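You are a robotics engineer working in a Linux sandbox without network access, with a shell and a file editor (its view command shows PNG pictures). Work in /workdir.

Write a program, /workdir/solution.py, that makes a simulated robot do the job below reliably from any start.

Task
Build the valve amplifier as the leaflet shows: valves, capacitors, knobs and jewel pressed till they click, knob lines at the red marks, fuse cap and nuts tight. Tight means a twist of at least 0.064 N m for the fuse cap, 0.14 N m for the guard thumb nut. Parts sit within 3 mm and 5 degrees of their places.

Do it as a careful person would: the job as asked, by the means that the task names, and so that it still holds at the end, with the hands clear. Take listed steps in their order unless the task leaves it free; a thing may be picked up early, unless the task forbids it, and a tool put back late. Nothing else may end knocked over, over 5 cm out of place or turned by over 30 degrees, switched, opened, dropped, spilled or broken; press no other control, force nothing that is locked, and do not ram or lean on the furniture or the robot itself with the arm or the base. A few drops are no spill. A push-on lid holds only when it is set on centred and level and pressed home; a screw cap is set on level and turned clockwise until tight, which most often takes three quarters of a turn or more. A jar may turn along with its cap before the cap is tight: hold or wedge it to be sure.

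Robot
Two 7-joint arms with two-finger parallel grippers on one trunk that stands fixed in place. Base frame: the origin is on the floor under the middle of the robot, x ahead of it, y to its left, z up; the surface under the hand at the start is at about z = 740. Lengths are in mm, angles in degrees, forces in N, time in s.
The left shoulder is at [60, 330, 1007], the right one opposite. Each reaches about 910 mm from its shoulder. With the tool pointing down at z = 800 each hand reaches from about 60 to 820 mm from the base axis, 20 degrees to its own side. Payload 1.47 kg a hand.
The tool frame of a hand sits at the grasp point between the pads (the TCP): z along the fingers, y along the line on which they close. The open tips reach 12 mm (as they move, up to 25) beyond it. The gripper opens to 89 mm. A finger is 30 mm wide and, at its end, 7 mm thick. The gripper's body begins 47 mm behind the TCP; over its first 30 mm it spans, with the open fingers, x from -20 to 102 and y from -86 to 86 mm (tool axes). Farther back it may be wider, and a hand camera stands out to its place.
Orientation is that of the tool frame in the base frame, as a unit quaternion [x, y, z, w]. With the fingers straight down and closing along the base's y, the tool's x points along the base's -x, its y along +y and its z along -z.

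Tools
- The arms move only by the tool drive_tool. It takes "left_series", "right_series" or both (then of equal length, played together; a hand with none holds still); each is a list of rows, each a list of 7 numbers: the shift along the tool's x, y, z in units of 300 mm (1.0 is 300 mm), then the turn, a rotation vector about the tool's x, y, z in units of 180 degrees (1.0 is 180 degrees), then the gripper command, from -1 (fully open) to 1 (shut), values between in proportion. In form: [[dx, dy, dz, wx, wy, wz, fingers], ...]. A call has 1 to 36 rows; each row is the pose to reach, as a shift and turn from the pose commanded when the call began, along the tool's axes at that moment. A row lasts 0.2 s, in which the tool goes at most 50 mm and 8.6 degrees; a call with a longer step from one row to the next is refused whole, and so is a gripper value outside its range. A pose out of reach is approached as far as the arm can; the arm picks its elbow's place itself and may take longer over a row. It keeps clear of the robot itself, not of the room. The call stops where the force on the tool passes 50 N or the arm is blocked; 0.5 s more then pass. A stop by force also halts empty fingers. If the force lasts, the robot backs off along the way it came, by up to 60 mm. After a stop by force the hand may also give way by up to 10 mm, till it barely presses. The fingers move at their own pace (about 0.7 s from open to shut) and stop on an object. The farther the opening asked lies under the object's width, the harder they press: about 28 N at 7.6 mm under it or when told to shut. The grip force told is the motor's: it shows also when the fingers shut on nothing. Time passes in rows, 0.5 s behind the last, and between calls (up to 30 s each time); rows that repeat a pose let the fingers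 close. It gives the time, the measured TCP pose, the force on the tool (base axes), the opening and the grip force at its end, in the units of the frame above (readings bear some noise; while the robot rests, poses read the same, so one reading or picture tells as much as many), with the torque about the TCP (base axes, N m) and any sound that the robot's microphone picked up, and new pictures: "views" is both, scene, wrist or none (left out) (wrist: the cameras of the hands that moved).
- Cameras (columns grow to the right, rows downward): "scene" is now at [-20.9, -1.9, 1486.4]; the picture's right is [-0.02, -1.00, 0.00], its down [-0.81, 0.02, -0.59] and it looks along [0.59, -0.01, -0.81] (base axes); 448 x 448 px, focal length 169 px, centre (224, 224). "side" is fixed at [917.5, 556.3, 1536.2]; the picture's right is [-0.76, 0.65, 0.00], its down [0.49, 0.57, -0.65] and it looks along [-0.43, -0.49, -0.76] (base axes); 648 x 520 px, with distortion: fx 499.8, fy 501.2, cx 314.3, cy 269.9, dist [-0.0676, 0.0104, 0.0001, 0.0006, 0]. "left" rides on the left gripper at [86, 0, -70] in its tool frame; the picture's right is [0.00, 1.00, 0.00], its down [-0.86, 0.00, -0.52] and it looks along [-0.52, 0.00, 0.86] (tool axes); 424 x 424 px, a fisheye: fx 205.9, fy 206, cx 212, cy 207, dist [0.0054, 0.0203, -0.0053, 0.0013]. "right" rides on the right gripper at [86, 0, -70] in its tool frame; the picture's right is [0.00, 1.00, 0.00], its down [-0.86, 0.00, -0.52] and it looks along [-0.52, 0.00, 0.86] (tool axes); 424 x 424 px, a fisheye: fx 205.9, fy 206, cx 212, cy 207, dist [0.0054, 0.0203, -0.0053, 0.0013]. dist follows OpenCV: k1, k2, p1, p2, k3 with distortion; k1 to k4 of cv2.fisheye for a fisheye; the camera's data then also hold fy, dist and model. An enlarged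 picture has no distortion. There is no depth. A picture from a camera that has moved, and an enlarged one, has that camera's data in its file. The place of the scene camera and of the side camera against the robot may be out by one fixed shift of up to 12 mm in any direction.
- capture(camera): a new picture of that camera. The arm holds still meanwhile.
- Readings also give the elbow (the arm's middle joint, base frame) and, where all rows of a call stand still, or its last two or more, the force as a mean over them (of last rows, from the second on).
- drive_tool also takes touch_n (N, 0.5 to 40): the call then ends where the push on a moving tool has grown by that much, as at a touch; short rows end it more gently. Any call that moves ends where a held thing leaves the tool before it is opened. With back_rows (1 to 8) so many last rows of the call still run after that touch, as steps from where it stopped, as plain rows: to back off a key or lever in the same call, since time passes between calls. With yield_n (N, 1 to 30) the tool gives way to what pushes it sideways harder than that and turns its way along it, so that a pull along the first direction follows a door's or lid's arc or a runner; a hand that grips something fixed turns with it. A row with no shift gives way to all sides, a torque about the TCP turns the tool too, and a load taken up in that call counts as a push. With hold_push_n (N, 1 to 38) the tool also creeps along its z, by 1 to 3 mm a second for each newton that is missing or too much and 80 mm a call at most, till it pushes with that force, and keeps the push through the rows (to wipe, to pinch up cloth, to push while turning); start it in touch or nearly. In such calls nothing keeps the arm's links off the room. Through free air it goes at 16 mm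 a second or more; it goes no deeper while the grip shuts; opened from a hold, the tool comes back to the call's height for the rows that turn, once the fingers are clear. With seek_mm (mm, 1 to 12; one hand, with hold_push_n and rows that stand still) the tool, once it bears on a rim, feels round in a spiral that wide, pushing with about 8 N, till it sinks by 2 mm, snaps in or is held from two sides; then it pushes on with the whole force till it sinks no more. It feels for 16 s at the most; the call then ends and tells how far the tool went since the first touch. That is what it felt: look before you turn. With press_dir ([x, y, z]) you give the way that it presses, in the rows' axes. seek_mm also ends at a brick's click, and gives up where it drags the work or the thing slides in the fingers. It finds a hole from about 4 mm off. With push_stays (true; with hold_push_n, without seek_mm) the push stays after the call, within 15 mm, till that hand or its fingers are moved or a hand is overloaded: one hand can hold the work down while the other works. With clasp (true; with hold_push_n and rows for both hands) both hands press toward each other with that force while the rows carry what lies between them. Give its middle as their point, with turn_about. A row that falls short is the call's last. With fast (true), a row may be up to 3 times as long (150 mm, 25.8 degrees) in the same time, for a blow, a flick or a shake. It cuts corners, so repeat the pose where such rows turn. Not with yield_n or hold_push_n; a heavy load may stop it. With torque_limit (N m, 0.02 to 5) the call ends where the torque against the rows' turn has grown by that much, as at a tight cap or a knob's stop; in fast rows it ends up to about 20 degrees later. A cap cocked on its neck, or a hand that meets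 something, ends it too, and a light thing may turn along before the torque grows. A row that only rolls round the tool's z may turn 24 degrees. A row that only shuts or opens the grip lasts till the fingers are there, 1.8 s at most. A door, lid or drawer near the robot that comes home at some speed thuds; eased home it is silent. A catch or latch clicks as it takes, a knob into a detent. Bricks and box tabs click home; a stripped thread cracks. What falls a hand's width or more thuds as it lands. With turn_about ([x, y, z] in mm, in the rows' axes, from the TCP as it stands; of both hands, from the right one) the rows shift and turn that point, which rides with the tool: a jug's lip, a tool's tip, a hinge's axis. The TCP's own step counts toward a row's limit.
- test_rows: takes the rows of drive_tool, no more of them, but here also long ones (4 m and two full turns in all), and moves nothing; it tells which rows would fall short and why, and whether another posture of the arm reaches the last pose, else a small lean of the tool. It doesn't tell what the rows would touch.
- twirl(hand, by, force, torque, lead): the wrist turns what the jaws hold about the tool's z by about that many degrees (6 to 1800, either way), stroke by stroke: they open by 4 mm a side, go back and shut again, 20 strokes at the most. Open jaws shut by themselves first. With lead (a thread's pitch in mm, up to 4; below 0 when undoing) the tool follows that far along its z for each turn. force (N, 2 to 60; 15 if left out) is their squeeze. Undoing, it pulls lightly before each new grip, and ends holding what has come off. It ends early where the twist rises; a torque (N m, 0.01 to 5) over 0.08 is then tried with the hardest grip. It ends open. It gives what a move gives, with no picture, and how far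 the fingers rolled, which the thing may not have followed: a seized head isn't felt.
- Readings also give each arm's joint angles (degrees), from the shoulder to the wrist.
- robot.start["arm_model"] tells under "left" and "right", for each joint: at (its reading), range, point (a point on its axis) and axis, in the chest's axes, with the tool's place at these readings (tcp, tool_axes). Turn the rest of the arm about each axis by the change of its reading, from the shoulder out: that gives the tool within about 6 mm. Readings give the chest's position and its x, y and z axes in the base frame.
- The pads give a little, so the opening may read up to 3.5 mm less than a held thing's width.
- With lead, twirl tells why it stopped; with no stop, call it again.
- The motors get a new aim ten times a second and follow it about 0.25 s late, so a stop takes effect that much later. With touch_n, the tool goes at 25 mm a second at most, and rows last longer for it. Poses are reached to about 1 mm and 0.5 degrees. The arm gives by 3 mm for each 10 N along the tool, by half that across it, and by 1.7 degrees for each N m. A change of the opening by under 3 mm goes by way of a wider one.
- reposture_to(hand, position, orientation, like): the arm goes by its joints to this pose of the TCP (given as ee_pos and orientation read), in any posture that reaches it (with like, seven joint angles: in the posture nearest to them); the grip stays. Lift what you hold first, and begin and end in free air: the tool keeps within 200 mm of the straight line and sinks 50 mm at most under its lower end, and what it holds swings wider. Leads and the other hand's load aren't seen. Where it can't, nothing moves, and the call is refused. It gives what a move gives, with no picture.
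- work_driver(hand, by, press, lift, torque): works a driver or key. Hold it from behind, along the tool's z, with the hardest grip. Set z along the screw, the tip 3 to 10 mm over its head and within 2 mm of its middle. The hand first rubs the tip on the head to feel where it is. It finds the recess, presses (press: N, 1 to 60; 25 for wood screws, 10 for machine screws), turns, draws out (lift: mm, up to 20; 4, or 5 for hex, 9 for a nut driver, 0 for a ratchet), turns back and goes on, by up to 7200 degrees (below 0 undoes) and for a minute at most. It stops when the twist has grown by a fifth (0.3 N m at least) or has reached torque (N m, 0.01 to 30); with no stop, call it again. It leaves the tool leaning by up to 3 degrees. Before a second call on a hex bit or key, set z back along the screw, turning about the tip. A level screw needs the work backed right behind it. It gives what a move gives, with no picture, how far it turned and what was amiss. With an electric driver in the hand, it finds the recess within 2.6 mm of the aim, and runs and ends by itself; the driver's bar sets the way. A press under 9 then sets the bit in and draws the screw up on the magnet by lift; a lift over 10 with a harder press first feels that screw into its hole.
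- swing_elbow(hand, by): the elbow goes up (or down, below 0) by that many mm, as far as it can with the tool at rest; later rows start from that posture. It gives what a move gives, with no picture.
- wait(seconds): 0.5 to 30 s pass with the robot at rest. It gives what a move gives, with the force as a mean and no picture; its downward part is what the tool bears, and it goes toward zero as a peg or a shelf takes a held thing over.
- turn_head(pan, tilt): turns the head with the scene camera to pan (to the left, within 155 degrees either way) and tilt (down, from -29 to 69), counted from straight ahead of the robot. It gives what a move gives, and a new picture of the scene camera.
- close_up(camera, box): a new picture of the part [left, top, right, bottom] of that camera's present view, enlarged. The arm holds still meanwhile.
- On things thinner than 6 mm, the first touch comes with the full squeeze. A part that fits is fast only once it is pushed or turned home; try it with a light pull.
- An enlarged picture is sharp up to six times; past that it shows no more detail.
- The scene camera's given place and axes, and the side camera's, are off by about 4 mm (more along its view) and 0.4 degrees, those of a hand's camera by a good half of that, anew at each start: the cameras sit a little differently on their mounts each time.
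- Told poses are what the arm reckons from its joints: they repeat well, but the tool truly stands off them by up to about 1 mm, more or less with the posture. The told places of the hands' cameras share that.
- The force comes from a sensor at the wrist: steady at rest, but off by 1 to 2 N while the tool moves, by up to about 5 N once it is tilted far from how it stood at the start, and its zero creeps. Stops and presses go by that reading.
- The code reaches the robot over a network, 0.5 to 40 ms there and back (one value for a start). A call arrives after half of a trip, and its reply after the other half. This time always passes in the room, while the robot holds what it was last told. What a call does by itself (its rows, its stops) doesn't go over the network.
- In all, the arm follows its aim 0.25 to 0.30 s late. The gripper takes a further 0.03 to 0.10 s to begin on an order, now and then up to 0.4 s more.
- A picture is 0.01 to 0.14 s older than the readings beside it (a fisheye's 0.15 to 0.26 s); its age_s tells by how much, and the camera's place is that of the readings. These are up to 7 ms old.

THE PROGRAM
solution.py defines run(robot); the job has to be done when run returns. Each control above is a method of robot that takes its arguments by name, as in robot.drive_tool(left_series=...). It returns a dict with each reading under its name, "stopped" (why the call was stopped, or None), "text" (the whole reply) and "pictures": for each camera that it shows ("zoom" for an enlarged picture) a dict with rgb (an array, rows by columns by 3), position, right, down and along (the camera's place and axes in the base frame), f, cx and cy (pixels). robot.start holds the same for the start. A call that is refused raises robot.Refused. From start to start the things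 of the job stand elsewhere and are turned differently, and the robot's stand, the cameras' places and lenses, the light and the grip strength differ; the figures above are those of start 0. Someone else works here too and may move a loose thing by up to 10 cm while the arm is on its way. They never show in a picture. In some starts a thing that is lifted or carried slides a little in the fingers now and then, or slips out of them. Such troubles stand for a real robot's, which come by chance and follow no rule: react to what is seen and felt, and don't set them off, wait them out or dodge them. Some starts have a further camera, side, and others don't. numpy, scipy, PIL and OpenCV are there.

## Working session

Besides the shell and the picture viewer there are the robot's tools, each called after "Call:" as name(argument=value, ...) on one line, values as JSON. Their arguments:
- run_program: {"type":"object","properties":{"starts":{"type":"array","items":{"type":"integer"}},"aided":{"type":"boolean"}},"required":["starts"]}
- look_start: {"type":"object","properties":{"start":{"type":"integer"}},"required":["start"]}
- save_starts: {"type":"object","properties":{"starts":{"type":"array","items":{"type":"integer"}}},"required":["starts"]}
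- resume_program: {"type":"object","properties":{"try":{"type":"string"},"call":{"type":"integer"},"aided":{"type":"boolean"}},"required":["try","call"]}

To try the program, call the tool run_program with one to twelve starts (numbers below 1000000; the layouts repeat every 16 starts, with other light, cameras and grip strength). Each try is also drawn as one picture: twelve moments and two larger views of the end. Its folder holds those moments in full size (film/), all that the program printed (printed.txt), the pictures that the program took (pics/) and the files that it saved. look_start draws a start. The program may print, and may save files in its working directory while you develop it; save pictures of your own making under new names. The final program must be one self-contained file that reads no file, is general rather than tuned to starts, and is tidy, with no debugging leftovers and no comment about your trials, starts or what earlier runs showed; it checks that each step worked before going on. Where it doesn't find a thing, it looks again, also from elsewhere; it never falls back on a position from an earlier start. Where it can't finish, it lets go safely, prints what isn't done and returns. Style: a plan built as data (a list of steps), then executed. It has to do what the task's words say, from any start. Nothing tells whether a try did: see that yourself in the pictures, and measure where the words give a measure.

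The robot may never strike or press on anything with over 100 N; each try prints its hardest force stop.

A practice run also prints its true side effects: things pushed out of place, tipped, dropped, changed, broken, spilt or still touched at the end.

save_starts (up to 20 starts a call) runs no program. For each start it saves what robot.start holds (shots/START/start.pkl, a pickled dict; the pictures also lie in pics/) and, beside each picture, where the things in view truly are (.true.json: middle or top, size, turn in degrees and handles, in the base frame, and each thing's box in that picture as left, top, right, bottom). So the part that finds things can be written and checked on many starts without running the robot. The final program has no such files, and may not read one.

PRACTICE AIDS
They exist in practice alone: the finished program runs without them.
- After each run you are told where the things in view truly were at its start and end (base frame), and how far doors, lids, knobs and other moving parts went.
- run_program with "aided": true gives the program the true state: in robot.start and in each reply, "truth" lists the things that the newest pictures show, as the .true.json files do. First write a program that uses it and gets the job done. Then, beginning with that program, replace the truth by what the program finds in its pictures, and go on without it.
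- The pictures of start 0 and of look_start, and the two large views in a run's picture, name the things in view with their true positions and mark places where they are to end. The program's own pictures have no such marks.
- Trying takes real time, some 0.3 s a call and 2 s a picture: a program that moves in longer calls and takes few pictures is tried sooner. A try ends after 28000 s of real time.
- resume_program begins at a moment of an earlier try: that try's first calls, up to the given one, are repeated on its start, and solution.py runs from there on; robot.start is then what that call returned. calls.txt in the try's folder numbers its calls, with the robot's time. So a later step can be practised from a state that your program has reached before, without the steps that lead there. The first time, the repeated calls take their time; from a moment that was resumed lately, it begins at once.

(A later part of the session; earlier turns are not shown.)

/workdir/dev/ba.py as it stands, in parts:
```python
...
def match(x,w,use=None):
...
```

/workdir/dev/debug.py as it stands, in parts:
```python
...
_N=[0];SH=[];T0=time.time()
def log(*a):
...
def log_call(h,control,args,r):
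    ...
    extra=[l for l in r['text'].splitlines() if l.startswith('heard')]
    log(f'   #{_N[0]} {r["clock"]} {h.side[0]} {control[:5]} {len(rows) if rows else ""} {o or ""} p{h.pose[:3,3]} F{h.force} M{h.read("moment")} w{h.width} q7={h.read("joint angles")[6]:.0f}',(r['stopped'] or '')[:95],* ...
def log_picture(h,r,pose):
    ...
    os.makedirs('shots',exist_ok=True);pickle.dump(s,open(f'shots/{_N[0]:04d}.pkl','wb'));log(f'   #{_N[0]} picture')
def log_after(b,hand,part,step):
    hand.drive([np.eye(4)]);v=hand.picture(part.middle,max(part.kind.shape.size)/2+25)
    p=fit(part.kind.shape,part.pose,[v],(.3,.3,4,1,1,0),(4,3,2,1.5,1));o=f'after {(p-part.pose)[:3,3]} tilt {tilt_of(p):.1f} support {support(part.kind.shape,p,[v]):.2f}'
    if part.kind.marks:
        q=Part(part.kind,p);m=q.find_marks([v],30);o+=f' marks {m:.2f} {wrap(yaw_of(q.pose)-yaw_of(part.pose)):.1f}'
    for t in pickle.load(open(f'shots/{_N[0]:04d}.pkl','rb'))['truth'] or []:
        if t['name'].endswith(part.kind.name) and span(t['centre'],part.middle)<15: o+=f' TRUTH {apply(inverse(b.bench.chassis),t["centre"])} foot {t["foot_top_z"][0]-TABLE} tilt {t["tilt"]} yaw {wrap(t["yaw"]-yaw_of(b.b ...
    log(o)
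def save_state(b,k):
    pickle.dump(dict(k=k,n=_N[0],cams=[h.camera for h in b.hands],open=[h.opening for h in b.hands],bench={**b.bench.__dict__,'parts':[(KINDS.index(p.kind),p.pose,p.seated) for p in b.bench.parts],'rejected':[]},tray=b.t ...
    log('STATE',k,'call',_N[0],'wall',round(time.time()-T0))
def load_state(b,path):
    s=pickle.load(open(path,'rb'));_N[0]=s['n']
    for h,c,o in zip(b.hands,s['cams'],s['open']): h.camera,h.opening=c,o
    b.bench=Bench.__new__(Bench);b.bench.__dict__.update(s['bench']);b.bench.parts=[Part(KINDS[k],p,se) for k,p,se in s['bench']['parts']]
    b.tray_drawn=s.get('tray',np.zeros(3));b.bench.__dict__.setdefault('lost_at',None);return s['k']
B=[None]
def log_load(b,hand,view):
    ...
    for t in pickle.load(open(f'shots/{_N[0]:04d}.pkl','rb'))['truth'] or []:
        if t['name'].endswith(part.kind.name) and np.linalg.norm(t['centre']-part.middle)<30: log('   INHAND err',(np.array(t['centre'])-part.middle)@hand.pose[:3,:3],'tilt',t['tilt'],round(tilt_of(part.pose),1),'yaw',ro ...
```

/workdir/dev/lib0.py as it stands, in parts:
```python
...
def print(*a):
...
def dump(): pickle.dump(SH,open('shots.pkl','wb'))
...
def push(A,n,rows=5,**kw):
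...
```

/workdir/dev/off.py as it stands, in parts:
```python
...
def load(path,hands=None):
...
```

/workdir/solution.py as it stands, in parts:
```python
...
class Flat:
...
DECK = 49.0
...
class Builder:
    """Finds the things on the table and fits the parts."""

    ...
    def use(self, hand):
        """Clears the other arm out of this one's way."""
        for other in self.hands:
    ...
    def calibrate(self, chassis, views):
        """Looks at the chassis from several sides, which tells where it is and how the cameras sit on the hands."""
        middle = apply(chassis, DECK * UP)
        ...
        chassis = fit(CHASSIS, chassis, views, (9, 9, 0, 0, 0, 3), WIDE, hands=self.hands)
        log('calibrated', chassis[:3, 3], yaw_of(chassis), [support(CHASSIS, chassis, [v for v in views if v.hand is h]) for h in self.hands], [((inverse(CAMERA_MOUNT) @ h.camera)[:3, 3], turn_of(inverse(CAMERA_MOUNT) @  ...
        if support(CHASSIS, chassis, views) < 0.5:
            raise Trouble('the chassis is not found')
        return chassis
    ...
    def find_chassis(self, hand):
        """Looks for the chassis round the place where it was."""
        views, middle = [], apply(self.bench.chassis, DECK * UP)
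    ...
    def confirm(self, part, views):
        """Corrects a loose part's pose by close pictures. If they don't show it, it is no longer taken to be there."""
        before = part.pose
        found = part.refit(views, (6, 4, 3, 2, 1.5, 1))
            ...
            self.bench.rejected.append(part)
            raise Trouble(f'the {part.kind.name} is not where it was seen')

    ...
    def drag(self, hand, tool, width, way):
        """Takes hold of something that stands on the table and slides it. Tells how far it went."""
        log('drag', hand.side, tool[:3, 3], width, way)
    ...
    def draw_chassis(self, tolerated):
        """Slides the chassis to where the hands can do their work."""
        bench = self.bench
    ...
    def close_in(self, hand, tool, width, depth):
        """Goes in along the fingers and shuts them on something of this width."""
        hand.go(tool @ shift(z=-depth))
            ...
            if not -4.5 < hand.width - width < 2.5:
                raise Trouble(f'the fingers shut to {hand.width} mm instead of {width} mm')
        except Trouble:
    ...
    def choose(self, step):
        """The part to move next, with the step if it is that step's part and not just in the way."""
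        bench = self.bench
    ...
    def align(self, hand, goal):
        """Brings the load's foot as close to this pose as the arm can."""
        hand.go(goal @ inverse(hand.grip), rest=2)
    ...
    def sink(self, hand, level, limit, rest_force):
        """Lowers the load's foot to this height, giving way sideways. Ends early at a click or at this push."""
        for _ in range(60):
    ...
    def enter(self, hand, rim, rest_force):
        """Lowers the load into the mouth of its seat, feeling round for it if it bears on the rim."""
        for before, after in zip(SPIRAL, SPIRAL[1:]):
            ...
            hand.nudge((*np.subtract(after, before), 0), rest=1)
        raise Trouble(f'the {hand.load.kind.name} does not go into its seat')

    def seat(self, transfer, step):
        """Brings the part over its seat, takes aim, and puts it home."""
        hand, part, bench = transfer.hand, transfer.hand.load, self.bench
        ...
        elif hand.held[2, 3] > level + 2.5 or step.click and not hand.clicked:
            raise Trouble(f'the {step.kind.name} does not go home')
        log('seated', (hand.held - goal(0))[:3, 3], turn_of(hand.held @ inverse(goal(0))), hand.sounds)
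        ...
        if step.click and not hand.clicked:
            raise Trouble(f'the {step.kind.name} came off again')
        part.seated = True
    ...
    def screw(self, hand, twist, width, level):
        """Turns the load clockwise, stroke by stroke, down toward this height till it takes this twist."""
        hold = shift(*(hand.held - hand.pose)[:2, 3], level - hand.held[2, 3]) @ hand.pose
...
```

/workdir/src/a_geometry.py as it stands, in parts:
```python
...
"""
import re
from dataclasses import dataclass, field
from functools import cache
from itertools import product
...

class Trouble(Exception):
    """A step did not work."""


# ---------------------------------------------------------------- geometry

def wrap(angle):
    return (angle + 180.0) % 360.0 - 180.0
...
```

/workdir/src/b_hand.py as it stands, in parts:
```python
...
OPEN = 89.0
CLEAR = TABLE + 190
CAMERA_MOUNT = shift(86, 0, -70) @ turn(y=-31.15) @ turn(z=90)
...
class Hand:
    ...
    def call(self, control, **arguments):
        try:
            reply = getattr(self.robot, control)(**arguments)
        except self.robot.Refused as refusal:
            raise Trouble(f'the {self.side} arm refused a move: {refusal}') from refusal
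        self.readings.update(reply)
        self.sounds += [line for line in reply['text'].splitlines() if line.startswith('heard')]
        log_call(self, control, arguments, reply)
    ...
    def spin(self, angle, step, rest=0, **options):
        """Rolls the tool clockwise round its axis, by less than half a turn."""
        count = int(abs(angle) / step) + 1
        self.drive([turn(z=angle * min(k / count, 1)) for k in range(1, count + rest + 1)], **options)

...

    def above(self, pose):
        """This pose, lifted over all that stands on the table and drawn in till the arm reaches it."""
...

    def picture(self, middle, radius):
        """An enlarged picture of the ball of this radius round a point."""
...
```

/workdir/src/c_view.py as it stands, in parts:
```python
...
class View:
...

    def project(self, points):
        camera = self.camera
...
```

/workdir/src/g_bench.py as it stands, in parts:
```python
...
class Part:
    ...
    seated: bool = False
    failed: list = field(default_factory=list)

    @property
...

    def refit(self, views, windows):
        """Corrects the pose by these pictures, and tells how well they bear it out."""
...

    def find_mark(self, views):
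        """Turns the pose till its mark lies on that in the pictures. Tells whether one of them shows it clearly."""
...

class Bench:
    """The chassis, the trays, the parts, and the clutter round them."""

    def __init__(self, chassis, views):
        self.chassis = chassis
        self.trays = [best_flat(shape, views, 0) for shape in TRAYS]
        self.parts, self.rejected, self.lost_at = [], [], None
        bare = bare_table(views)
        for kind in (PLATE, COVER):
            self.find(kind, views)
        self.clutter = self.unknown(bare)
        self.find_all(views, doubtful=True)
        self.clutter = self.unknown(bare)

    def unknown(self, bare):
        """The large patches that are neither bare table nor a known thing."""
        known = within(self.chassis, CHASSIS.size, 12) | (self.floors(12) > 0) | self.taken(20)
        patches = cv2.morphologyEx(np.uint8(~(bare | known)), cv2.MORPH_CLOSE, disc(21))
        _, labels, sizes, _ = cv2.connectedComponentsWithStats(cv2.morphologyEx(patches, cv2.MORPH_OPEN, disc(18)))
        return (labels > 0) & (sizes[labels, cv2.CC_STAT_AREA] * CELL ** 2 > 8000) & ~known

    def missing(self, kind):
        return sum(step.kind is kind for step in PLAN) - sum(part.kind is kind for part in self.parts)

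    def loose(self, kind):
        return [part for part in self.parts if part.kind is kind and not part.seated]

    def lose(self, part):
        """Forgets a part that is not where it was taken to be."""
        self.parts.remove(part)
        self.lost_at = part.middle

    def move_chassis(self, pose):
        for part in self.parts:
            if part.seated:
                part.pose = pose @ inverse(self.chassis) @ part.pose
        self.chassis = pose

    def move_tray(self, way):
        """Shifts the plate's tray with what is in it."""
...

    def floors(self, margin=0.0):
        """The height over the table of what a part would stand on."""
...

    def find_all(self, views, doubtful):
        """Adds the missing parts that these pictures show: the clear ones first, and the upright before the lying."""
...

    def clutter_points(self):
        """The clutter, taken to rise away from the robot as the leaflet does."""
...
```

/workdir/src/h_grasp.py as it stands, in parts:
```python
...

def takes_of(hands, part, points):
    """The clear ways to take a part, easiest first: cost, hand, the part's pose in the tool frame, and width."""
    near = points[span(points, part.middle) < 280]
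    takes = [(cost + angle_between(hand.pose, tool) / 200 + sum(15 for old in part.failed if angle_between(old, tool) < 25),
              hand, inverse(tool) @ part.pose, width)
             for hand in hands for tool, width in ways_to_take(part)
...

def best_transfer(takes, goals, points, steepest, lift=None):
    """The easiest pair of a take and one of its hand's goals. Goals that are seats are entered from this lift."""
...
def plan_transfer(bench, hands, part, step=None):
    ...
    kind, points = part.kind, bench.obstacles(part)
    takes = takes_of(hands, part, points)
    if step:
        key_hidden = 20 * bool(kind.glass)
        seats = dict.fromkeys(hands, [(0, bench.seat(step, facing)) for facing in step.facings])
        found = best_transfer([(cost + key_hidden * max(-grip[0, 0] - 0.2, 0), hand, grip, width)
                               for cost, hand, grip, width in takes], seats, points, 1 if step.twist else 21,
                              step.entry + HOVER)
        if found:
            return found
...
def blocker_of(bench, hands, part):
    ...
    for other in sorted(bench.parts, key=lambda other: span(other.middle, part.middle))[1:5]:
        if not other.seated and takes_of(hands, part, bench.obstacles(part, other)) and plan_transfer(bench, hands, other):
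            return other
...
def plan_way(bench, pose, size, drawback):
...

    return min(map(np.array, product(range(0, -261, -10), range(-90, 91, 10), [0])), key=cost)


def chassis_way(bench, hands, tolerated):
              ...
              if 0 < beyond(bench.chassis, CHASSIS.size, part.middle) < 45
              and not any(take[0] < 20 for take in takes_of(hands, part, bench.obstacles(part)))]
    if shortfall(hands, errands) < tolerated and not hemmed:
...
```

View /workdir/v/show.png

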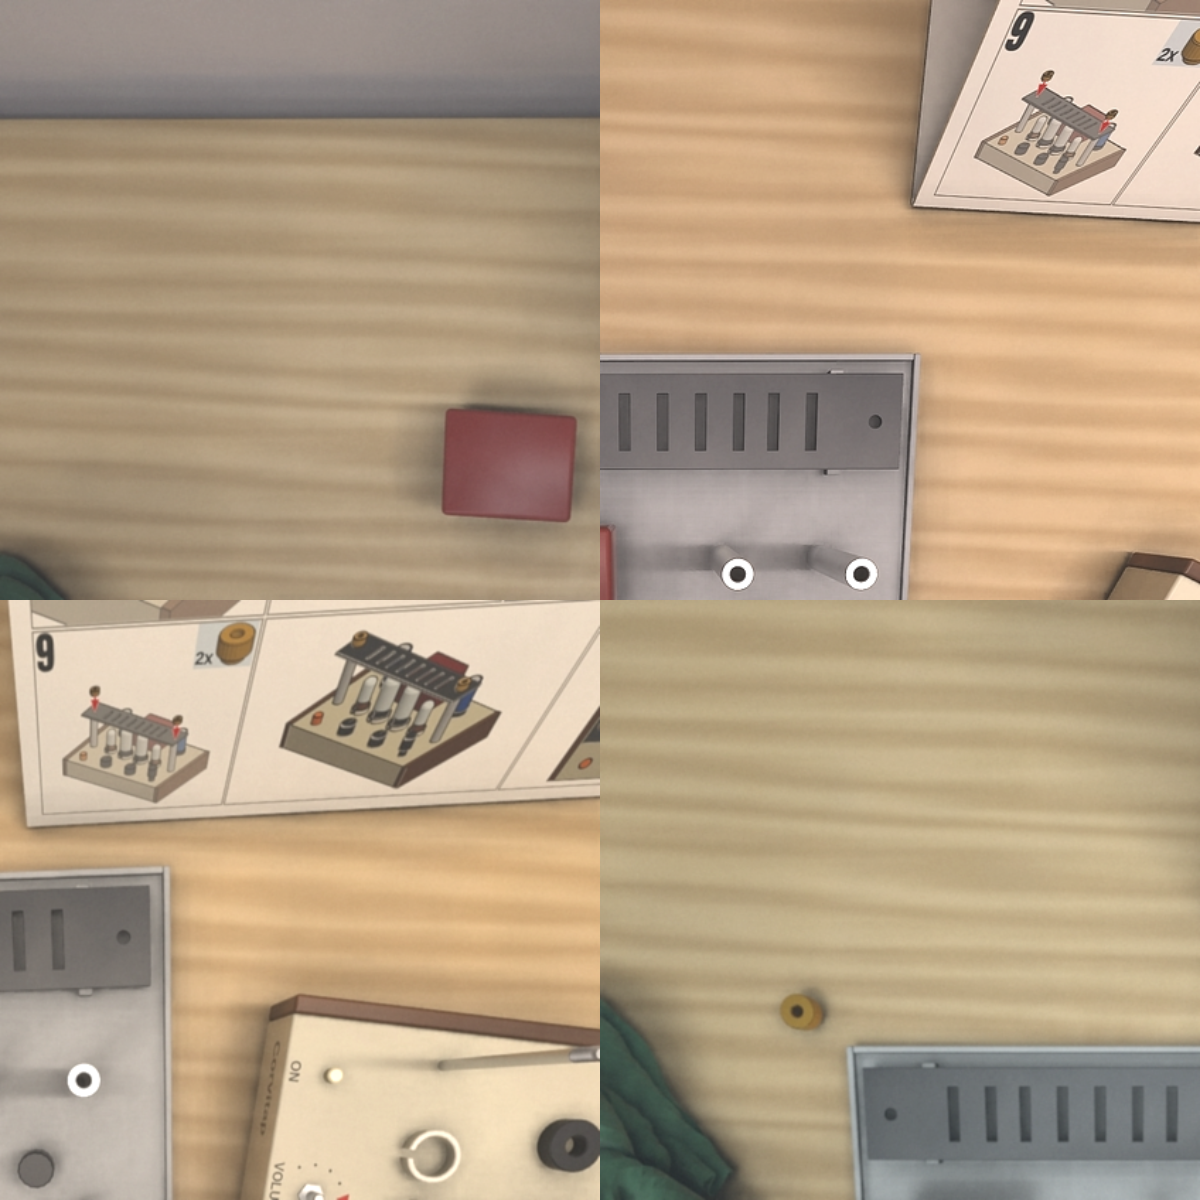

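```bash
cd /workdir && python3 - <<'EOF'
p='src/a_geometry.py';s=open(p).read()
s=s.replace('''class Trouble(Exception):
    """A step did not work."""
''','''class Trouble(Exception):
    """A step did not work, and may be tried anew."""


class Defeat(Exception):
    """The job cannot be finished."""
''')
open(p,'w').write(s)

p='src/b_hand.py';s=open(p).read()
s=s.replace("CLEAR = TABLE + 190","CLEAR = TABLE + 200")
s=s.replace('''        try:
            reply = getattr(self.robot, control)(**arguments)
        except self.robot.Refused as refusal:
            raise Trouble(f'the {self.side} arm refused a move: {refusal}') from refusal
''','''        reply = getattr(self.robot, control)(**arguments)
''')
s=s.replace('''by less than half a turn."""
        count = int(abs(angle) / step) + 1
        self.drive(''','''by less than half a turn. Tells why it stopped, if it did."""
        count = int(abs(angle) / step) + 1
        return self.drive(''')
a=s.index("    def above(self");b=s.index("    def picture(self")
s=s[:a]+'''    def drawn_in(self, pose):
        """This pose, shifted toward the shoulder till the arm reaches it."""
        inward = heading(bearing(self.shoulder - pose[:3, 3]))
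        poses = (shift(*inward * k) @ pose for k in range(0, 400, 3))
        return next((near for near in poses if self.spare_reach(near) > 8), pose)

    def headroom(self, pose):
        """How far this pose is to be lifted for the gripper and its load to pass over all that is on the table."""
        lowest = apply(pose, gripper_corners(20))[:, 2].min()
        if self.load:
            lowest = min(lowest, apply(pose @ self.grip, self.load.kind.shape.surface())[:, 2].min())
        return max(CLEAR - lowest, 0)

    def above(self, pose):
        return self.drawn_in(shift(z=self.headroom(pose)) @ pose)

    def rise(self):
        """Goes straight up, or as nearly so as the arm's reach allows."""
        pose = self.pose
        if (lift := self.headroom(pose)) > 8:
            heights = np.linspace(0, lift, int(lift / 25) + 2)[1:]
            self.drive([inverse(pose) @ self.drawn_in(shift(z=z) @ pose) for z in heights])

    def reposture(self, goal):
        """Goes to a pose by the joints, with the elbow up. Tells whether the arm found a way there."""
        swing = -self.sign * bearing(self.wrist(goal) - self.shoulder)
        try:
            self.call('reposture_to', hand=self.side, position=goal[:3, 3].tolist(),
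                      orientation=Rotation.from_matrix(goal[:3, :3]).as_quat().tolist(),
                      like=[float(swing), 0, 0, 100, 0, 90, float(self.sign * self.roll(goal))])
        except self.robot.Refused:
            log('REFUSED', goal[:3, 3])
            return False
        return True

    def travel(self, goal):
        """Goes to the place above a pose, by way of the height where nothing is in the way."""
        goal = self.above(goal)
        self.rise()
        way = inverse(self.pose) @ goal
        far = np.linalg.norm(way[:3, 3]) > 120 or np.linalg.norm(turn_of(way)) > 35
        if (far or abs(self.roll(goal) - self.roll(self.pose)) > 90) and not self.reposture(goal):
            self.go(self.above(downward(self.pose[:3, 3], yaw_of(self.pose))))
            self.reposture(self.above(downward(goal[:3, 3], yaw_of(goal))))
        self.go(goal, rest=1)

'''+s[b:]
open(p,'w').write(s)

p='src/g_bench.py';s=open(p).read()
s=s.replace("    failed: list = field(default_factory=list)\n","")
a=s.index("    def refit(self");b=s.index("    def find_mark")
s=s[:a]+'''    def refit(self, views, windows, least):
        """Tells how well these pictures bear the part out, and corrects its pose if that is more than the least."""
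        shape, free = self.kind.shape, not (self.upright and self.kind.round)
        poses = [self.pose]
        if not self.upright:
            poses.append(self.pose @ shift(z=shape.sections[0][1] + shape.size[2]) @ turn(y=180))
        poses = [fit(shape, pose, views, (5, 5, 0.15, 0, 0, 8 * free), windows) for pose in poses]
        ends = [shape] + [self.kind.plug] * bool(self.kind.plug)
        pose = max(poses, key=lambda pose: sum(support(end, pose, views) for end in ends))
        found = support(shape, pose, views)
        if found > least:
            self.pose = pose
        return found

'''+s[b:]
a=s.index("class Bench:");b=s.index("    def unknown")
s=s[:a]+'''class Bench:
    """The chassis, the trays, the parts, and the clutter round them.

    misses holds the parts that were not there for the fingers, each with the tool pose that tried to take it.
    stale tells that something is no longer where it was seen.
    """

    def __init__(self, chassis):
        self.chassis, self.trays, self.clutter = chassis, [], None
        self.parts, self.misses, self.stale = [], [], True

    def update(self, views):
        """Finds the trays, the clutter and the loose parts in pictures of the whole table.

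        The clearest parts are taken first, and the upright before the lying.
        """
        self.trays = [best_flat(shape, views, 0) for shape in TRAYS]
        self.parts = [part for part in self.parts if part.seated or part.refit(views, (3, 2), 0.4) > 0.4]
        bare = bare_table(views)
        for kind in (PLATE, COVER):
            self.find(kind, views, 0.25)
        self.clutter = self.unknown(bare)
        for view in views:
            view.hide(apply(self.chassis, corners((-135, 135, -92, 92, 30, DECK))))
        for kind in KINDS:
            self.find(kind, views, 0.45, margin=12)
        for least, kind in product((0.36, 0.25), KINDS):
            self.find(kind, views, least, on_side=True)
        self.clutter, self.stale = self.unknown(bare), False

'''+s[b:]
s=s.replace('''        self.parts.remove(part)
        self.lost_at = part.middle
''','''        self.parts.remove(part)
        self.stale = True

    def missed(self, part):
        """The tool poses that failed to take a part of this kind at this place."""
        return [tool for old, tool in self.misses if old.kind is part.kind and span(old.middle, part.middle) < 15]
''')
a=s.index("    def move_tray");b=s.index("    def floors")
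s=s[:a]+s[b:]
a=s.index("    def find_all");b=s.index("    def clutter_points")
s=s[:a]+'''    def find(self, kind, views, least, margin=0, on_side=False):
        """Adds the missing parts of a kind that have this support, away from the clutter and from the known parts."""
        if not self.missing(kind):
            return
        shape = kind.shape
        if kind.round:
            allowed = ~(self.taken(3) | within(self.chassis, CHASSIS.size, 5))
            allowed &= (cv2.dilate(np.uint8(self.clutter), disc(margin)) == 0) | (self.floors() > 0)
            poses = search_round(shape, views, self.floors(), allowed, 16)
            if kind.rolls and on_side:
                for outline, region in (shape, self.floors(-8) > 0), (kind.glass or shape, self.floors(8) == 0):
                    poses += search_round(outline, views, self.floors(), allowed & region, 8, on_side=True)
        else:
            poses = search_flat(shape, views, PLATE_RAILS if kind is PLATE else TRAY_FLOOR / 2)
            for pose in poses * (kind is COVER):
                pose[2, 3] = self.floor_under(pose[:3, 3])
        found = [Part(kind, pose) for pose in poses]
        scores = [part.refit(views, (6, 4, 3, 2)[kind.round:], least) - 0.08 * len(self.missed(part)) for part in found]
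        for score, part in sorted(zip(scores, found), key=lambda entry: -entry[0]):
            if score > least and self.missing(kind) and not self.taken(2)[cell_of(part.middle)]:
                if kind.mark and part.upright:
                    part.find_mark([view for view in views if view.shows(view.project(part.middle[None]))[0]])
                self.parts.append(part)
                log('found', kind.name, round(score, 2), part.middle, 'up' if part.upright else 'lying')

'''+s[b:]
open(p,'w').write(s)

p='src/h_grasp.py';s=open(p).read()
s=s.replace('''def takes_of(hands, part, points):
    """The clear ways to take a part, easiest first: cost, hand, the part's pose in the tool frame, and width."""
    near = points[span(points, part.middle) < 280]
    takes = [(cost + angle_between(hand.pose, tool) / 200 + sum(15 for old in part.failed if angle_between(old, tool) < 25),
''','''def takes_of(bench, hands, part, *without):
    """The clear ways to take a part, easiest first: cost, hand, the part's pose in the tool frame, and width."""
    points, missed = bench.obstacles(part, *without), bench.missed(part)
    near = points[span(points, part.middle) < 280]
    takes = [(cost + angle_between(hand.pose, tool) / 200 + sum(15 for old in missed if angle_between(old, tool) < 25),
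''')
s=s.replace("takes = takes_of(hands, part, points)","takes = takes_of(bench, hands, part)")
s=s.replace("takes_of(hands, part, bench.obstacles(part, other))","takes_of(bench, hands, part, other)")
s=s.replace("takes_of(hands, part, bench.obstacles(part))","takes_of(bench, hands, part)")
s=s.replace('''        key_hidden = 20 * bool(kind.glass)
''','')
s=s.replace('''        found = best_transfer([(cost + key_hidden * max(-grip[0, 0] - 0.2, 0), hand, grip, width)
                               for cost, hand, grip, width in takes], seats, points, 1 if step.twist else 21,
                              step.entry + HOVER)
''','''        found = best_transfer(takes, seats, points, 1 if step.twist else 21, step.entry + HOVER)
''')
s=s.replace('''    return min(map(np.array, product(range(0, -261, -10), range(-90, 91, 10), [0])), key=cost)
''','''    ways = map(np.array, product(range(0, -261, -10), range(-90, 91, 10), [0]))
    return min((way for way in ways if not 0 < np.linalg.norm(way) < 25), key=cost)
''')
open(p,'w').write(s)
EOF
cat > src/i_work.py <<'EOF'
# ---------------------------------------------------------------- the work

SURVEY = [(410, 500, 12), (410, 300, 12), (410, 100, 12), (595, 100, 12), (595, 300, 12), (595, 500, 12),
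          (760, 500, 23), (760, 300, 23), (760, 100, 23)]
WIDE = (12, 9, 9, 6, 6, 4, 3, 2, 1.5, 1)
CLOSE = (6, 4, 3, 2, 1.5, 1)
SPIRAL = [(0, 0), (1, 0), (1, 1), (0, 1), (-1, 1), (-1, 0), (-1, -1), (0, -1), (1, -1), (2, -1), (2, 0), (2, 1), (1, 2),
          (0, 2), (-1, 2), (-2, 1), (-2, 0), (-2, -1), (-1, -2), (0, -2), (1, -2)]


class Builder:
    """Finds the things on the table and fits the parts."""

    def __init__(self, robot):
        readings = dict(robot.start)
        self.hands = [Hand(robot, readings, side) for side in ('right', 'left')]
        self.troubles = Trouble, robot.Refused
        self.bench = self.tray_home = None

    # ---- looking

    def park(self, hand):
        goal = downward((300, hand.sign * 560, 1080), hand.sign * 40)
        if span(hand.pose[:3, 3], goal[:3, 3]) > 30:
            hand.travel(goal)

    def use(self, hand):
        """Clears the other arm out of this one's way."""
        for other in self.hands:
            if other is not hand:
                self.park(other)

    def survey(self):
        """Pictures of the whole table from above."""
        views = []
        for hand, (x, y, lean) in product(self.hands, SURVEY):
            self.use(hand)
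            hand.opening = 0
            hand.travel(camera_at((x, hand.sign * y, 1140), 0, lean))
            middle = np.array([x + 400 * np.tan(np.radians(lean - 12)), hand.sign * y, TABLE])
            views += [hand.picture(middle + (0, side, 0), 150) for side in (-110, 110)]
        return views

    def view_from(self, hand, target, side, height=1030.0, slant=22.0):
        """Brings the camera to look down on a target, from behind it or that far round to the side."""
        yaw = bearing(target - hand.shoulder) + side
        eye = target + (height - target[2]) * (UP + np.tan(np.radians(slant)) * heading(yaw))
        self.use(hand)
        hand.travel(camera_at(eye, yaw, 0))

    def calibrate(self, chassis, views):
        """Looks at the chassis from several sides, which tells where it is and how the cameras sit on the hands."""
        views = list(views)
        for hand, side in product(self.hands[::-1], (-150, -75, 0, 75)):
            hand.camera = CAMERA_MOUNT.copy()
            self.view_from(hand, apply(chassis, DECK * UP), side * hand.sign)
            views += [hand.picture(apply(chassis, (x, -5, DECK)), 85) for x in (-60, 60)]
        chassis = fit(CHASSIS, chassis, views, (9, 9, 0, 0, 0, 3), WIDE, hands=self.hands)
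        log('calibrated', chassis[:3, 3], yaw_of(chassis), [support(CHASSIS, chassis, [v for v in views if v.hand is h]) for h in self.hands], [((inverse(CAMERA_MOUNT) @ h.camera)[:3, 3], turn_of(inverse(CAMERA_MOUNT) @ h.camera)) for h in self.hands])
        if support(CHASSIS, chassis, views) < 0.6:
            raise Trouble('the chassis is not found')
        return chassis

    def take_stock(self):
        """Finds out where everything is."""
        views = self.survey()
        if self.bench:
            self.locate_chassis(views)
        else:
            self.bench = Bench(self.calibrate(search_flat(CHASSIS, views, 0)[0], views))
        self.bench.update(views)

    def refit_chassis(self, views, spread, windows):
        """Corrects the chassis' pose by pictures. Tells whether they bear it out."""
        bench = self.bench
        for view, part in product(views, bench.parts):
            if part.seated or part is view.hand.load:
                view.hide(part.points())
        pose = fit(CHASSIS, bench.chassis, views, (spread, spread, 0, 0, 0, spread / 5), windows)
        found = support(CHASSIS, pose, views) > 0.45
        log('chassis', (pose - bench.chassis)[:3, 3], round(wrap(yaw_of(pose) - yaw_of(bench.chassis)), 2), 'support', round(support(CHASSIS, pose, views), 2))
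        if found:
            bench.move_chassis(pose)
        return found

    def locate_chassis(self, views):
        """Finds the chassis in these pictures, where it was or elsewhere."""
        before = self.bench.chassis
        for pose in [before, *search_flat(CHASSIS, views, 0)]:
            self.bench.move_chassis(pose)
            if self.refit_chassis([view.copy() for view in views], 9, WIDE):
                return
        self.bench.move_chassis(before)
        self.bench.stale = True
        raise Trouble('the chassis is not found')

    def find_chassis(self, hand):
        """Looks for the chassis round the place where it was."""
        views, middle = [], apply(self.bench.chassis, DECK * UP)
        for side in (-60, 60):
            self.view_from(hand, middle, side, height=1130, slant=5)
            views.append(hand.picture(middle, 210))
        self.locate_chassis(views)

    # ---- drawing things into reach

    def drag(self, hand, tool, width, way):
        """Takes hold of something that stands on the table and slides it. Tells how far it went."""
        log('drag', hand.side, tool[:3, 3], width, way)
        self.use(hand)
        hand.opening = min(width + 2 * PLAY, OPEN)
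        hand.travel(tool)
        try:
            self.close_in(hand, tool, width, 45)
        except Trouble:
            self.bench.stale = True
            raise
        start = hand.pose
        hand.nudge(way, step=6, rest=2)
        gone = (hand.pose - start)[:3, 3] * (1, 1, 0)
        self.let_go(hand, min(width + 2 * PLAY, OPEN), 45)
        return gone

    def draw_chassis(self):
        """Slides the chassis to where the hands can do their work."""
        bench = self.bench
        way = chassis_way(bench, self.hands, 25 if any(part.seated for part in bench.parts) else 10)
        if way.any():
            hand, tool, width = plan_chassis_drag(bench, self.hands, way)
            bench.move_chassis(shift(*self.drag(hand, tool, width, way)) @ bench.chassis)
            self.find_chassis(hand)

    def slide_tray(self, way):
        self.drag(*plan_tray_drag(self.bench, self.hands, way), way)
        self.bench.stale = True

    def draw_tray(self):
        """Slides the plate's tray to where a hand reaches the plate. Tells whether there was need to."""
        way = tray_way(self.bench, self.hands)
        if way.any():
            if self.tray_home is None:
                self.tray_home = self.bench.trays[0][:3, 3]
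            self.slide_tray(way)
        return way.any()

    def return_tray(self):
        """Slides the plate's tray toward where it stood. Tells whether it is back there."""
        way = np.zeros(3) if self.tray_home is None else self.tray_home - self.bench.trays[0][:3, 3]
        if np.linalg.norm(way) < 20:
            return True
        self.slide_tray(way)
        return False

    # ---- taking parts and setting them down

    def close_in(self, hand, tool, width, depth):
        """Goes in along the fingers and shuts them on something of this width."""
        hand.go(tool @ shift(z=-depth))
        try:
            hand.go(tool, step=5, rest=1, touch_n=8)
            hand.set_opening(0)
            if not max(width - 4.5, width / 2) < hand.width < width + 2.5:
                raise Trouble(f'the fingers shut to {hand.width} mm instead of {width} mm')
        except Trouble:
            self.let_go(hand, width + PLAY, depth)
            raise

    def let_go(self, hand, opening, depth):
        hand.load = None
        hand.set_opening(opening)
        hand.move(hand.pose @ shift(z=-depth), step=15)

    def choose(self, step):
        """The part to move next, with the step if it is that step's part and not just in the way."""
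        bench = self.bench
        parts = sorted(bench.loose(step.kind), key=lambda part: (len(bench.missed(part)), part.middle[0]))
        for part in parts:
            if plan_transfer(bench, self.hands, part, step):
                return part, step
        for part in parts:
            if blocker := blocker_of(bench, self.hands, part):
                return blocker, None
        if not parts:
            bench.misses, bench.stale = [], True
            raise Trouble(f'no {step.kind.name} is found')
        self.give_up(parts[0], np.eye(4), 'is out of reach')

    def give_up(self, part, tool, reason):
        """Notes that this tool pose failed to take a part, and has the part looked for anew."""
        self.bench.misses.append((part, tool))
        self.bench.lose(part)
        raise Trouble(f'the {part.kind.name} {reason}')

    def approach(self, part, step):
        """Plans how to move a part, and brings the hand over it."""
        transfer = plan_transfer(self.bench, self.hands, part, step)
        if not transfer:
            self.give_up(part, np.eye(4), 'is out of reach')
        self.use(transfer.hand)
        transfer.hand.opening = transfer.width + PLAY
        transfer.hand.travel(part.pose @ inverse(transfer.grip))
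        return transfer

    def inspect(self, part, hand):
        """Pictures of a loose part from as many sides as it takes to tell its pose. Also tells whether they do."""
        kind, views, sides = part.kind, [], [hand.roll(hand.pose)]
        marked = kind.mark and part.upright
        for look in range(4):
            if look:
                sides.append(max((-135, -70, 0, 70, 135), key=lambda side: abs(wrap(np.subtract(sides, side))).min()))
                self.view_from(hand, part.middle, sides[-1])
            views.append(hand.picture(part.middle, max(kind.shape.size) / 2 + 20))
            before = part.pose
            seen = part.refit(views, CLOSE, 0.3) > 0.3
            log('confirm', kind.name, (part.pose - before)[:3, 3], 'support', round(support(kind.shape, part.pose, views), 2), part.pose[:3, 3])
            if look and not seen:
                self.give_up(part, np.eye(4), 'is not where it was seen')
            if seen and (look or part.upright and not marked) and (not marked or part.find_mark(views)):
                return views, True
        return views, False

    def pick(self, part, step):
        """Takes a part and lifts it a little. One whose mark does not show is taken to be set down in the open."""
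        views, known = self.inspect(part, self.approach(part, step).hand)
        transfer = self.approach(part, step if known else None)
        hand, shape, tool = transfer.hand, part.kind.shape, part.pose @ inverse(transfer.grip)
        log('transfer', part.kind.name, hand.side, transfer.to_seat, round(transfer.cost, 1), 'lean', round(180 - tilt_of(tool)), round(180 - tilt_of(transfer.grip)), transfer.goal[:3, 3])
        depth = max(-apply(inverse(tool), part.points())[:, 2].min() + tip_reach(transfer.width) + 12, 20)
        hand.go(tool @ shift(z=-depth), rest=2)
        views.append(hand.picture(part.middle, max(shape.size) / 2 + 15))
        before = part.pose
        part.refit(views, CLOSE, 0.3)
        if part.kind.mark and part.upright:
            part.find_mark(views)
        log('confirm last', part.kind.name, (part.pose - before)[:3, 3], round(wrap(yaw_of(part.pose) - yaw_of(before)), 1), 'support', round(support(shape, part.pose, views[-1:]), 2))
        if support(shape, part.pose, views[-1:]) < 0.2:
            self.give_up(part, tool, 'is not where it was seen')
        try:
            self.close_in(hand, part.pose @ inverse(transfer.grip), transfer.width, depth)
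        except Trouble as trouble:
            self.give_up(part, tool, f'is not in the grip: {trouble}')
        hand.load, hand.grip = part, inverse(hand.pose) @ part.pose
        hand.grip = shift(y=-apply(inverse(hand.pose), part.middle)[1]) @ hand.grip
        hand.go(shift(z=25) @ hand.pose, step=8)
        return transfer

    def check_load(self, hand, views, play, slides):
        """Corrects by pictures how the load sits in the fingers, in which it may have slid down by about so much."""
        part, tool = hand.load, views[0].tool
        shape, held = part.kind.shape, tool @ hand.grip
        poses = {slide: fit(shape, shift(z=-slide) @ held, views, (play, 0.3, play + abs(slide) / 2, 0.2, 2 * play, 0.5),
                            CLOSE[1:], frame=turn(z=yaw_of(tool))) for slide in slides}
        part.pose = poses[max(slides, key=lambda slide: support(shape, poses[slide], views) - 0.03 * bool(slide))]
        log('load', (part.pose - held)[:3, 3], turn_of(part.pose @ inverse(held)), 'support', [round(support(shape, pose, views), 2) for pose in poses.values()])
        hand.grip = inverse(tool) @ part.pose
        log_load(self, hand, views[0])

    def put_down(self, hand, goal):
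        """Sets the load down on a free spot."""
        part = hand.load
        hand.travel(goal @ inverse(hand.grip))
        hand.go(shift(z=25) @ goal @ inverse(hand.grip), rest=2)
        self.check_load(hand, [hand.picture(apply(hand.held, UP * part.kind.shape.size[2] / 2), 60)], 2, (0, -4, 4, 8))
        hand.go(shift(z=9) @ goal @ inverse(hand.grip), rest=1)
        hand.nudge(-18 * UP, step=1, touch_n=3)
        part.pose = shift(z=goal[2, 3] - hand.held[2, 3]) @ hand.held
        self.let_go(hand, hand.width + 2 * PLAY, 55)

    # ---- fitting parts

    def align(self, hand, goal):
        """Brings the load's foot as close to this pose as the arm can."""
        hand.go(goal @ inverse(hand.grip), rest=2)
        for _ in range(3):
            error = (goal - hand.held)[:3, 3] * (1, 1, 0)
            if abs(error).max() < 0.55:
                break
            hand.nudge(error * (abs(error) >= 0.55), rest=2)
        log('aligned', (hand.held - goal)[:3, 3], turn_of(hand.held @ inverse(goal)))

    def sink(self, hand, level, limit, rest_force):
        """Lowers the load's foot to this height, giving way sideways. Ends early at a click or at this push."""
        for count in range(60):
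            force, way = hand.force - rest_force, hand.held[2, 3] - level
            log('   sink', round(hand.held[2, 3] - TABLE, 1), force)
            if way < 0.3 or force[2] > limit or hand.clicked:
                break
            aside = np.clip(0.25 * force * (abs(force) > 0.7), -0.8, 0.8) * (1, 1, 0)
            if abs(force[:2]).max() > 2.2 + 0.25 * force[2] and count % 3 < 2:
                hand.nudge(aside, rest=1)
            elif way > 12 and np.linalg.norm(force) < 1.5:
                hand.nudge(aside - min(way - 6, 30) * UP, step=3, rest=1, touch_n=4)
            else:
                hand.nudge(aside - 1.5 * UP, rest=1)

    def enter(self, hand, rim, rest_force):
        """Lowers the load into the mouth of its seat, feeling round for it if it bears on the rim."""
        for before, after in zip(SPIRAL, SPIRAL[1:]):
            self.sink(hand, rim - 3, 4, rest_force)
            if hand.clicked or hand.held[2, 3] < rim - 1.8:
                return
            log('feel', after, round(hand.held[2, 3] - rim, 2), hand.force - rest_force)
            hand.nudge((*np.subtract(after, before), 0), rest=1)
        raise Trouble(f'the {hand.load.kind.name} does not go into its seat')

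    def seat(self, transfer, step):
        """Brings the part over its seat, takes aim, and puts it home."""
        hand, part, bench = transfer.hand, transfer.hand.load, self.bench
        home = inverse(bench.chassis) @ transfer.goal

        def goal(lift):
            return shift(z=lift) @ bench.chassis @ home

        hand.travel(goal(step.entry + HOVER) @ inverse(hand.grip))
        part.pose = hand.held
        if not self.refit_chassis([hand.picture(goal(0)[:3, 3], 130)], 4, CLOSE):
            self.find_chassis(hand)
            hand.travel(goal(step.entry + HOVER) @ inverse(hand.grip))
        hand.go(goal(step.entry + HOVER) @ inverse(hand.grip), rest=2)
        rest_force, ends = hand.force, (-85, 85) if part.kind is PLATE else (0,)
        views = [hand.picture(apply(hand.held, (x, 0, 0)), 70) for x in ends]
        self.check_load(hand, views, 0.4, (0, 4, 8))
        if not self.refit_chassis(views, 1, CLOSE[3:]):
            log('WEAK chassis')
        self.align(hand, goal(step.entry + 2.5))
        hand.sounds.clear()
        level = goal(0)[2, 3]
        self.enter(hand, level + step.entry, rest_force)
        self.sink(hand, level - 4, 22 if step.click else 3, rest_force)
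        log('entered', (hand.held - goal(0))[:3, 3])
        if step.twist:
            self.screw(hand, step.twist, transfer.width, level)
        elif not hand.clicked if step.click else hand.held[2, 3] > level + 2.5:
            raise Trouble(f'the {step.kind.name} does not go home')
        log('seated', (hand.held - goal(0))[:3, 3], turn_of(hand.held @ inverse(goal(0))), hand.sounds)
        part.pose = goal(0)
        self.let_go(hand, transfer.width + PLAY, max(part.kind.shape.size[2] - part.kind.tips + 10, 25))
        if step.click and not hand.clicked:
            raise Trouble(f'the {step.kind.name} came off again')
        part.seated = True
        log_after(self, hand, part, step)

    def screw(self, hand, twist, width, level):
        """Turns the load clockwise, stroke by stroke, down toward this height till it takes this twist."""
        name, points = hand.load.kind.name, self.bench.obstacles(hand.load)
        hold = shift(*(hand.held - hand.pose)[:2, 3], level - hand.held[2, 3]) @ hand.pose

        def room(way, most):
            fits = [strain(hand, hold @ turn(z=way * angle), width, points, 0) < 15 for angle in range(10, most, 10)]
            return 10 * (fits + [False]).index(False)

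        ahead = room(1, 100)
        back = room(-1, 180 - ahead)
        zeros, turned, wary = [hand.twist], 0.0, 0
        log('room', back, ahead)
        for _ in range(300):
            angle, felt = turn_of(inverse(hold) @ hand.pose)[2], hand.twist - np.mean(zeros)
            log('twist', round(angle), round(felt, 3), round(hand.held[2, 3] - TABLE, 1), hand.force, turned)
            if felt > twist:
                return
            if turned > 3600:
                break
            if angle > ahead - 4:
                hand.set_opening(width + PLAY)
                for lift in (2, 0):
                    zeros.append(hand.twist)
                    hand.move(hold @ turn(z=-back) @ shift(z=-lift), rest=1)
                hand.set_opening(0)
                turned += back + ahead
            elif wary or felt > 0.5 * twist:
                hand.spin(3, 3, rest=2)
                wary = max(wary - 1, 0)
            elif hand.spin(min(ahead - angle, 175), 6, rest=2, torque_limit=0.5 * twist, hold_push_n=3):
                wary = 5
        if hand.nudge(12 * UP, step=1, touch_n=6):
            self.let_go(hand, width + PLAY, 30)
            raise Defeat(f'the {name} is on its thread but does not get tight')
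        raise Trouble(f'the {name} does not take its thread')

    def install(self, step):
        """Brings a step's part nearer to being fitted. Tells whether it is fitted now."""
        self.draw_chassis()
        if step.kind is PLATE and self.draw_tray():
            return False
        transfer = self.pick(*self.choose(step))
        if transfer.to_seat:
            self.seat(transfer, step)
        else:
            self.put_down(transfer.hand, transfer.goal)
        return transfer.to_seat

    # ---- getting over troubles

    def free_hand(self, hand, hurried):
        """Gets a hand clear, and sets down what it holds: on a free spot, or if hurried just where it is."""
        if hand.dropped:
            self.bench.lose(hand.load)
            hand.load = None
        spots = free_spots(self.bench, hand, hand.load) if hand.load and not hurried else []
        if spots:
            hand.rise()
            yaw = bearing(spots[0] - hand.shoulder) - yaw_of(hand.pose) + yaw_of(hand.held)
            self.put_down(hand, standing(*spots[0], yaw))
        elif hand.load:
            self.bench.lose(hand.load)
            hand.load = None
            hand.nudge((TABLE - hand.pose[2, 3]) * UP, step=8, touch_n=4)
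            self.let_go(hand, hand.width + 2 * PLAY, 55)
        hand.rise()

    def recover(self):
        for hand, hurried in product(self.hands, (False, False, True, True)):
            with suppress(*self.troubles):
                self.free_hand(hand, hurried)

    def persist(self, work, *arguments):
        """Repeats a piece of work till it tells that it is done, looking anew whenever things have moved."""
        for _ in range(14):
            try:
                log('STEP', [a.kind.name for a in arguments], self.hands[0].readings['clock'])
                if not self.bench or self.bench.stale:
                    self.take_stock()
                if work(*arguments):
                    return
            except self.troubles as trouble:
                print(f'starting over: {trouble}')
                log('TROUBLE', trouble)
                self.recover()
        raise Defeat('it did not work after many tries')


EOF
cat > src/j_main.py <<'EOF'
def run(robot):
    builder = Builder(robot)
    tasks = [(f'fitting a {step.kind.name}', builder.install, step) for step in PLAN]
    tasks.append(('putting the tray back', builder.return_tray))
    try:
        while tasks:
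            builder.persist(*tasks[0][1:])
            tasks.pop(0)
        print('The amplifier is built.')
    except Defeat as defeat:
        print(f'Stopped at {tasks[0][0]}: {defeat}. Not done:', ', '.join(task[0] for task in tasks))
    builder.recover()
    for hand in builder.hands:
        with suppress(*builder.troubles):
            builder.park(hand)
EOF
python3 - <<'EOF'
p='/workdir/src/a_geometry.py';s=open(p).read()
s=s.replace("import re\nfrom dataclasses import dataclass, field\n","import copy\nimport re\nfrom contextlib import suppress\nfrom dataclasses import dataclass\n")
open(p,'w').write(s)
p='/workdir/src/c_view.py';s=open(p).read()
s=s.replace('''    def project(self, points):''','''    def copy(self):
        """The same picture, in which things can be hidden without hiding them in this one."""
        twin = copy.copy(self)
        twin.clear = self.clear.copy()
        return twin

    def project(self, points):''')
open(p,'w').write(s)
p='/workdir/dev/debug.py';s=open(p).read()
a=s.index("def log_after");b=s.index("B=[None]")
s=s[:a]+'''def log_after(b,hand,part,step):
    hand.drive([np.eye(4)]);v=hand.picture(part.middle,max(part.kind.shape.size)/2+25)
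    o=f'after support {support(part.kind.shape,part.pose,[v]):.2f}'
    for t in pickle.load(open(f'shots/{_N[0]:04d}.pkl','rb'))['truth'] or []:
        if t['name'].endswith(part.kind.name) and span(t['centre'],part.middle)<15: o+=f' TRUTH {apply(inverse(b.bench.chassis),t["centre"])} foot {t["foot_top_z"][0]-TABLE} tilt {t["tilt"]} yaw {wrap(t["yaw"]-yaw_of(b.bench.chassis)):.0f}'
    log(o)
def save_state(b,k):
    pickle.dump(dict(k=k,n=_N[0],cams=[h.camera for h in b.hands],open=[h.opening for h in b.hands],bench={**b.bench.__dict__,'parts':[(KINDS.index(p.kind),p.pose,p.seated) for p in b.bench.parts],'misses':[]},tray=b.tray_home),open(f'state{k}.pkl','wb'))
    log('STATE',k,'call',_N[0],'wall',round(time.time()-T0))
def load_state(b,path):
    s=pickle.load(open(path,'rb'));_N[0]=s['n']
    for h,c,o in zip(b.hands,s['cams'],s['open']): h.camera,h.opening=c,o
    b.bench=Bench(None);b.bench.stale=False;b.bench.__dict__.update(s['bench']);b.bench.parts=[Part(KINDS[k],p,se) for k,p,se in s['bench']['parts']]
    b.tray_home=s['tray'] if s['tray'] is not None and s['tray'].any() else None;return s['k']
'''+s[b:]
s=s.replace("if part.kind.marks else","if part.kind.mark else").replace('''q7={h.read("joint angles")[6]:.0f}''','''q={h.read("joint angles")[[2,4,5,6]].round().astype(int)}''')
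open(p,'w').write(s)
EOF
cat > dev/main.py <<'EOF'
def run(robot):
    b=B[0]=Builder(robot);first=0
    try:
        if RESUME: first=load_state(b,RESUME)
        else:
            b.persist(lambda: True)
        for k,step in enumerate(PLAN):
            if k<first or k>=LAST: continue
            save_state(b,k);b.persist(b.install,step)
        save_state(b,98)
        if LAST>17: b.persist(b.return_tray)
        save_state(b,99)
    except Exception:
        log(traceback.format_exc());print(traceback.format_exc()[-300:])
    b.recover()
    for h in b.hands: b.park(h)
EOF
cat > build.py <<'EOF'
"""final build: strips the log lines"""
import glob,re,py_compile
L=[]
for f in sorted(glob.glob('/workdir/src/[a-j]_*.py')): L+=open(f).read().rstrip('\n').split('\n')+['','']
out=[l for l in L if not re.match(r'\s*log(_\w+)?\(',l) and not l.endswith('# dev')]
open('/workdir/solution.py','w').write('\n'.join(out).rstrip('\n')+'\n');py_compile.compile('/workdir/solution.py',doraise=True)
print(len(out),'lines; longest',max(map(len,out)))
EOF
sed -i 's/^            before = part.pose$/            before = part.pose  # dev/; s/^        before = part.pose$/        before = part.pose  # dev/' src/i_work.py
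python3 - <<'EOF'
p='/workdir/src/i_work.py';s=open(p).read()
s=s.replace('''        if not self.refit_chassis(views, 1, CLOSE[3:]):
            log('WEAK chassis')
''','''        self.refit_chassis(views, 1, CLOSE[3:])
''')
open(p,'w').write(s)
EOF
python3 build.py; cat dev/t2.py; cat dev/t6.py
```

```text
1622 lines; longest 124
exec(open('dev/off.py').read())
for n in map(int,sys.argv[1:]):
    V,T,H=load(f'runs/01[12]_start{n}');t0=time.time();LOG.clear()
    B=Bench(fit(CHASSIS,search_flat(CHASSIS,V,0)[0],V,(9,9,0,0,0,3),(12,9,9,6,6,4,3,2,2),hands=list(H.values())),V);o=f'{n} {len(B.parts)}'
    for p,l in zip(B.parts,LOG):
        d=[span(p.middle,t['centre']) for t in T];t=T[np.argmin(d)];s=float(l.split(p.kind.name)[1].split()[0])
        ok=min(d)<9 and t['name'].endswith(p.kind.name) and (t['tilt']<20)==p.upright
        if not ok and not(p.kind in(JEWEL,KNOB) and s>.5) or s<0.4: o+=f' | {p.kind.name} {s} '+('ok' if ok else f'{p.middle.round()} {t["name"] if min(d)<15 else ""}')
        if ok and p.kind.marks and p.upright: o+=f' {wrap(yaw_of(p.pose)-t["yaw"]-(90 if p.kind is KNOB else -90)):.0f}'
        if ok and not p.upright: o+=f' L{bearing(p.pose[:3,2]):.0f}'
    pickle.dump((B.chassis,B.trays,[(KINDS.index(p.kind),p.pose) for p in B.parts],None,B.clutter),open(f'v/bench{n}.pkl','wb'))
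    print(o,f'{time.time()-t0:.0f}s',flush=True)
exec(open('dev/off.py').read())
H=[FH('right'),FH('left')]
for n in map(int,sys.argv[1:]):
    B=bench(n);t0=time.time();o=f'{n}';way=chassis_way(B,H,6)
    if way.any():
        h,tool,w=plan_chassis_drag(B,H,way);room=B.free(within(B.chassis,CHASSIS.size,3));B.chassis=shift(*way)@B.chassis
        gap=room[cell_of(apply(B.chassis,box_points((280,190,0),10)))].min()
        o+=f' pull {way[:2]} {h.side[0]} w{w} lean{180-tilt_of(tool):.0f} gap {gap:.0f} again {chassis_way(B,H,25)}'
    o+='\n    '
    for st in PLAN:
        if not B.loose(st.kind): o+=' MISSING';continue
        p=min(B.loose(st.kind),key=lambda p:p.middle[0]);o+=' '+''.join(w[0] for w in st.kind.name.split())+':'
        if st.kind is PLATE and (way:=tray_way(B,H)).any(): plan_tray_drag(B,H,way);B.move_tray(way);o+=f'[tray {way[:2]}]'
        for k in range(5):
            T=plan_transfer(B,H,p,st)
            if not T:
                q=blocker_of(B,H,p)
                if q: q.pose=plan_transfer(B,H,q).goal;o+=f'(clear {q.kind.name})';continue
                o+=f'FAIL{p.middle[:2].round()}';p.seated=True;p.pose=B.seat(st);break
            lean=180-tilt_of(p.pose@inverse(T.grip))
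            o+=('' if T.hand.sign*p.middle[1]>0 else 'X')+(f'L{lean:.0f}/' if lean>1 else '')+f'{T.cost:.0f}'+('' if T.to_seat else '>')
            p.pose=T.goal
            if T.to_seat: p.seated=True;break
    print(o,f'{time.time()-t0:.0f}s',flush=True)
```

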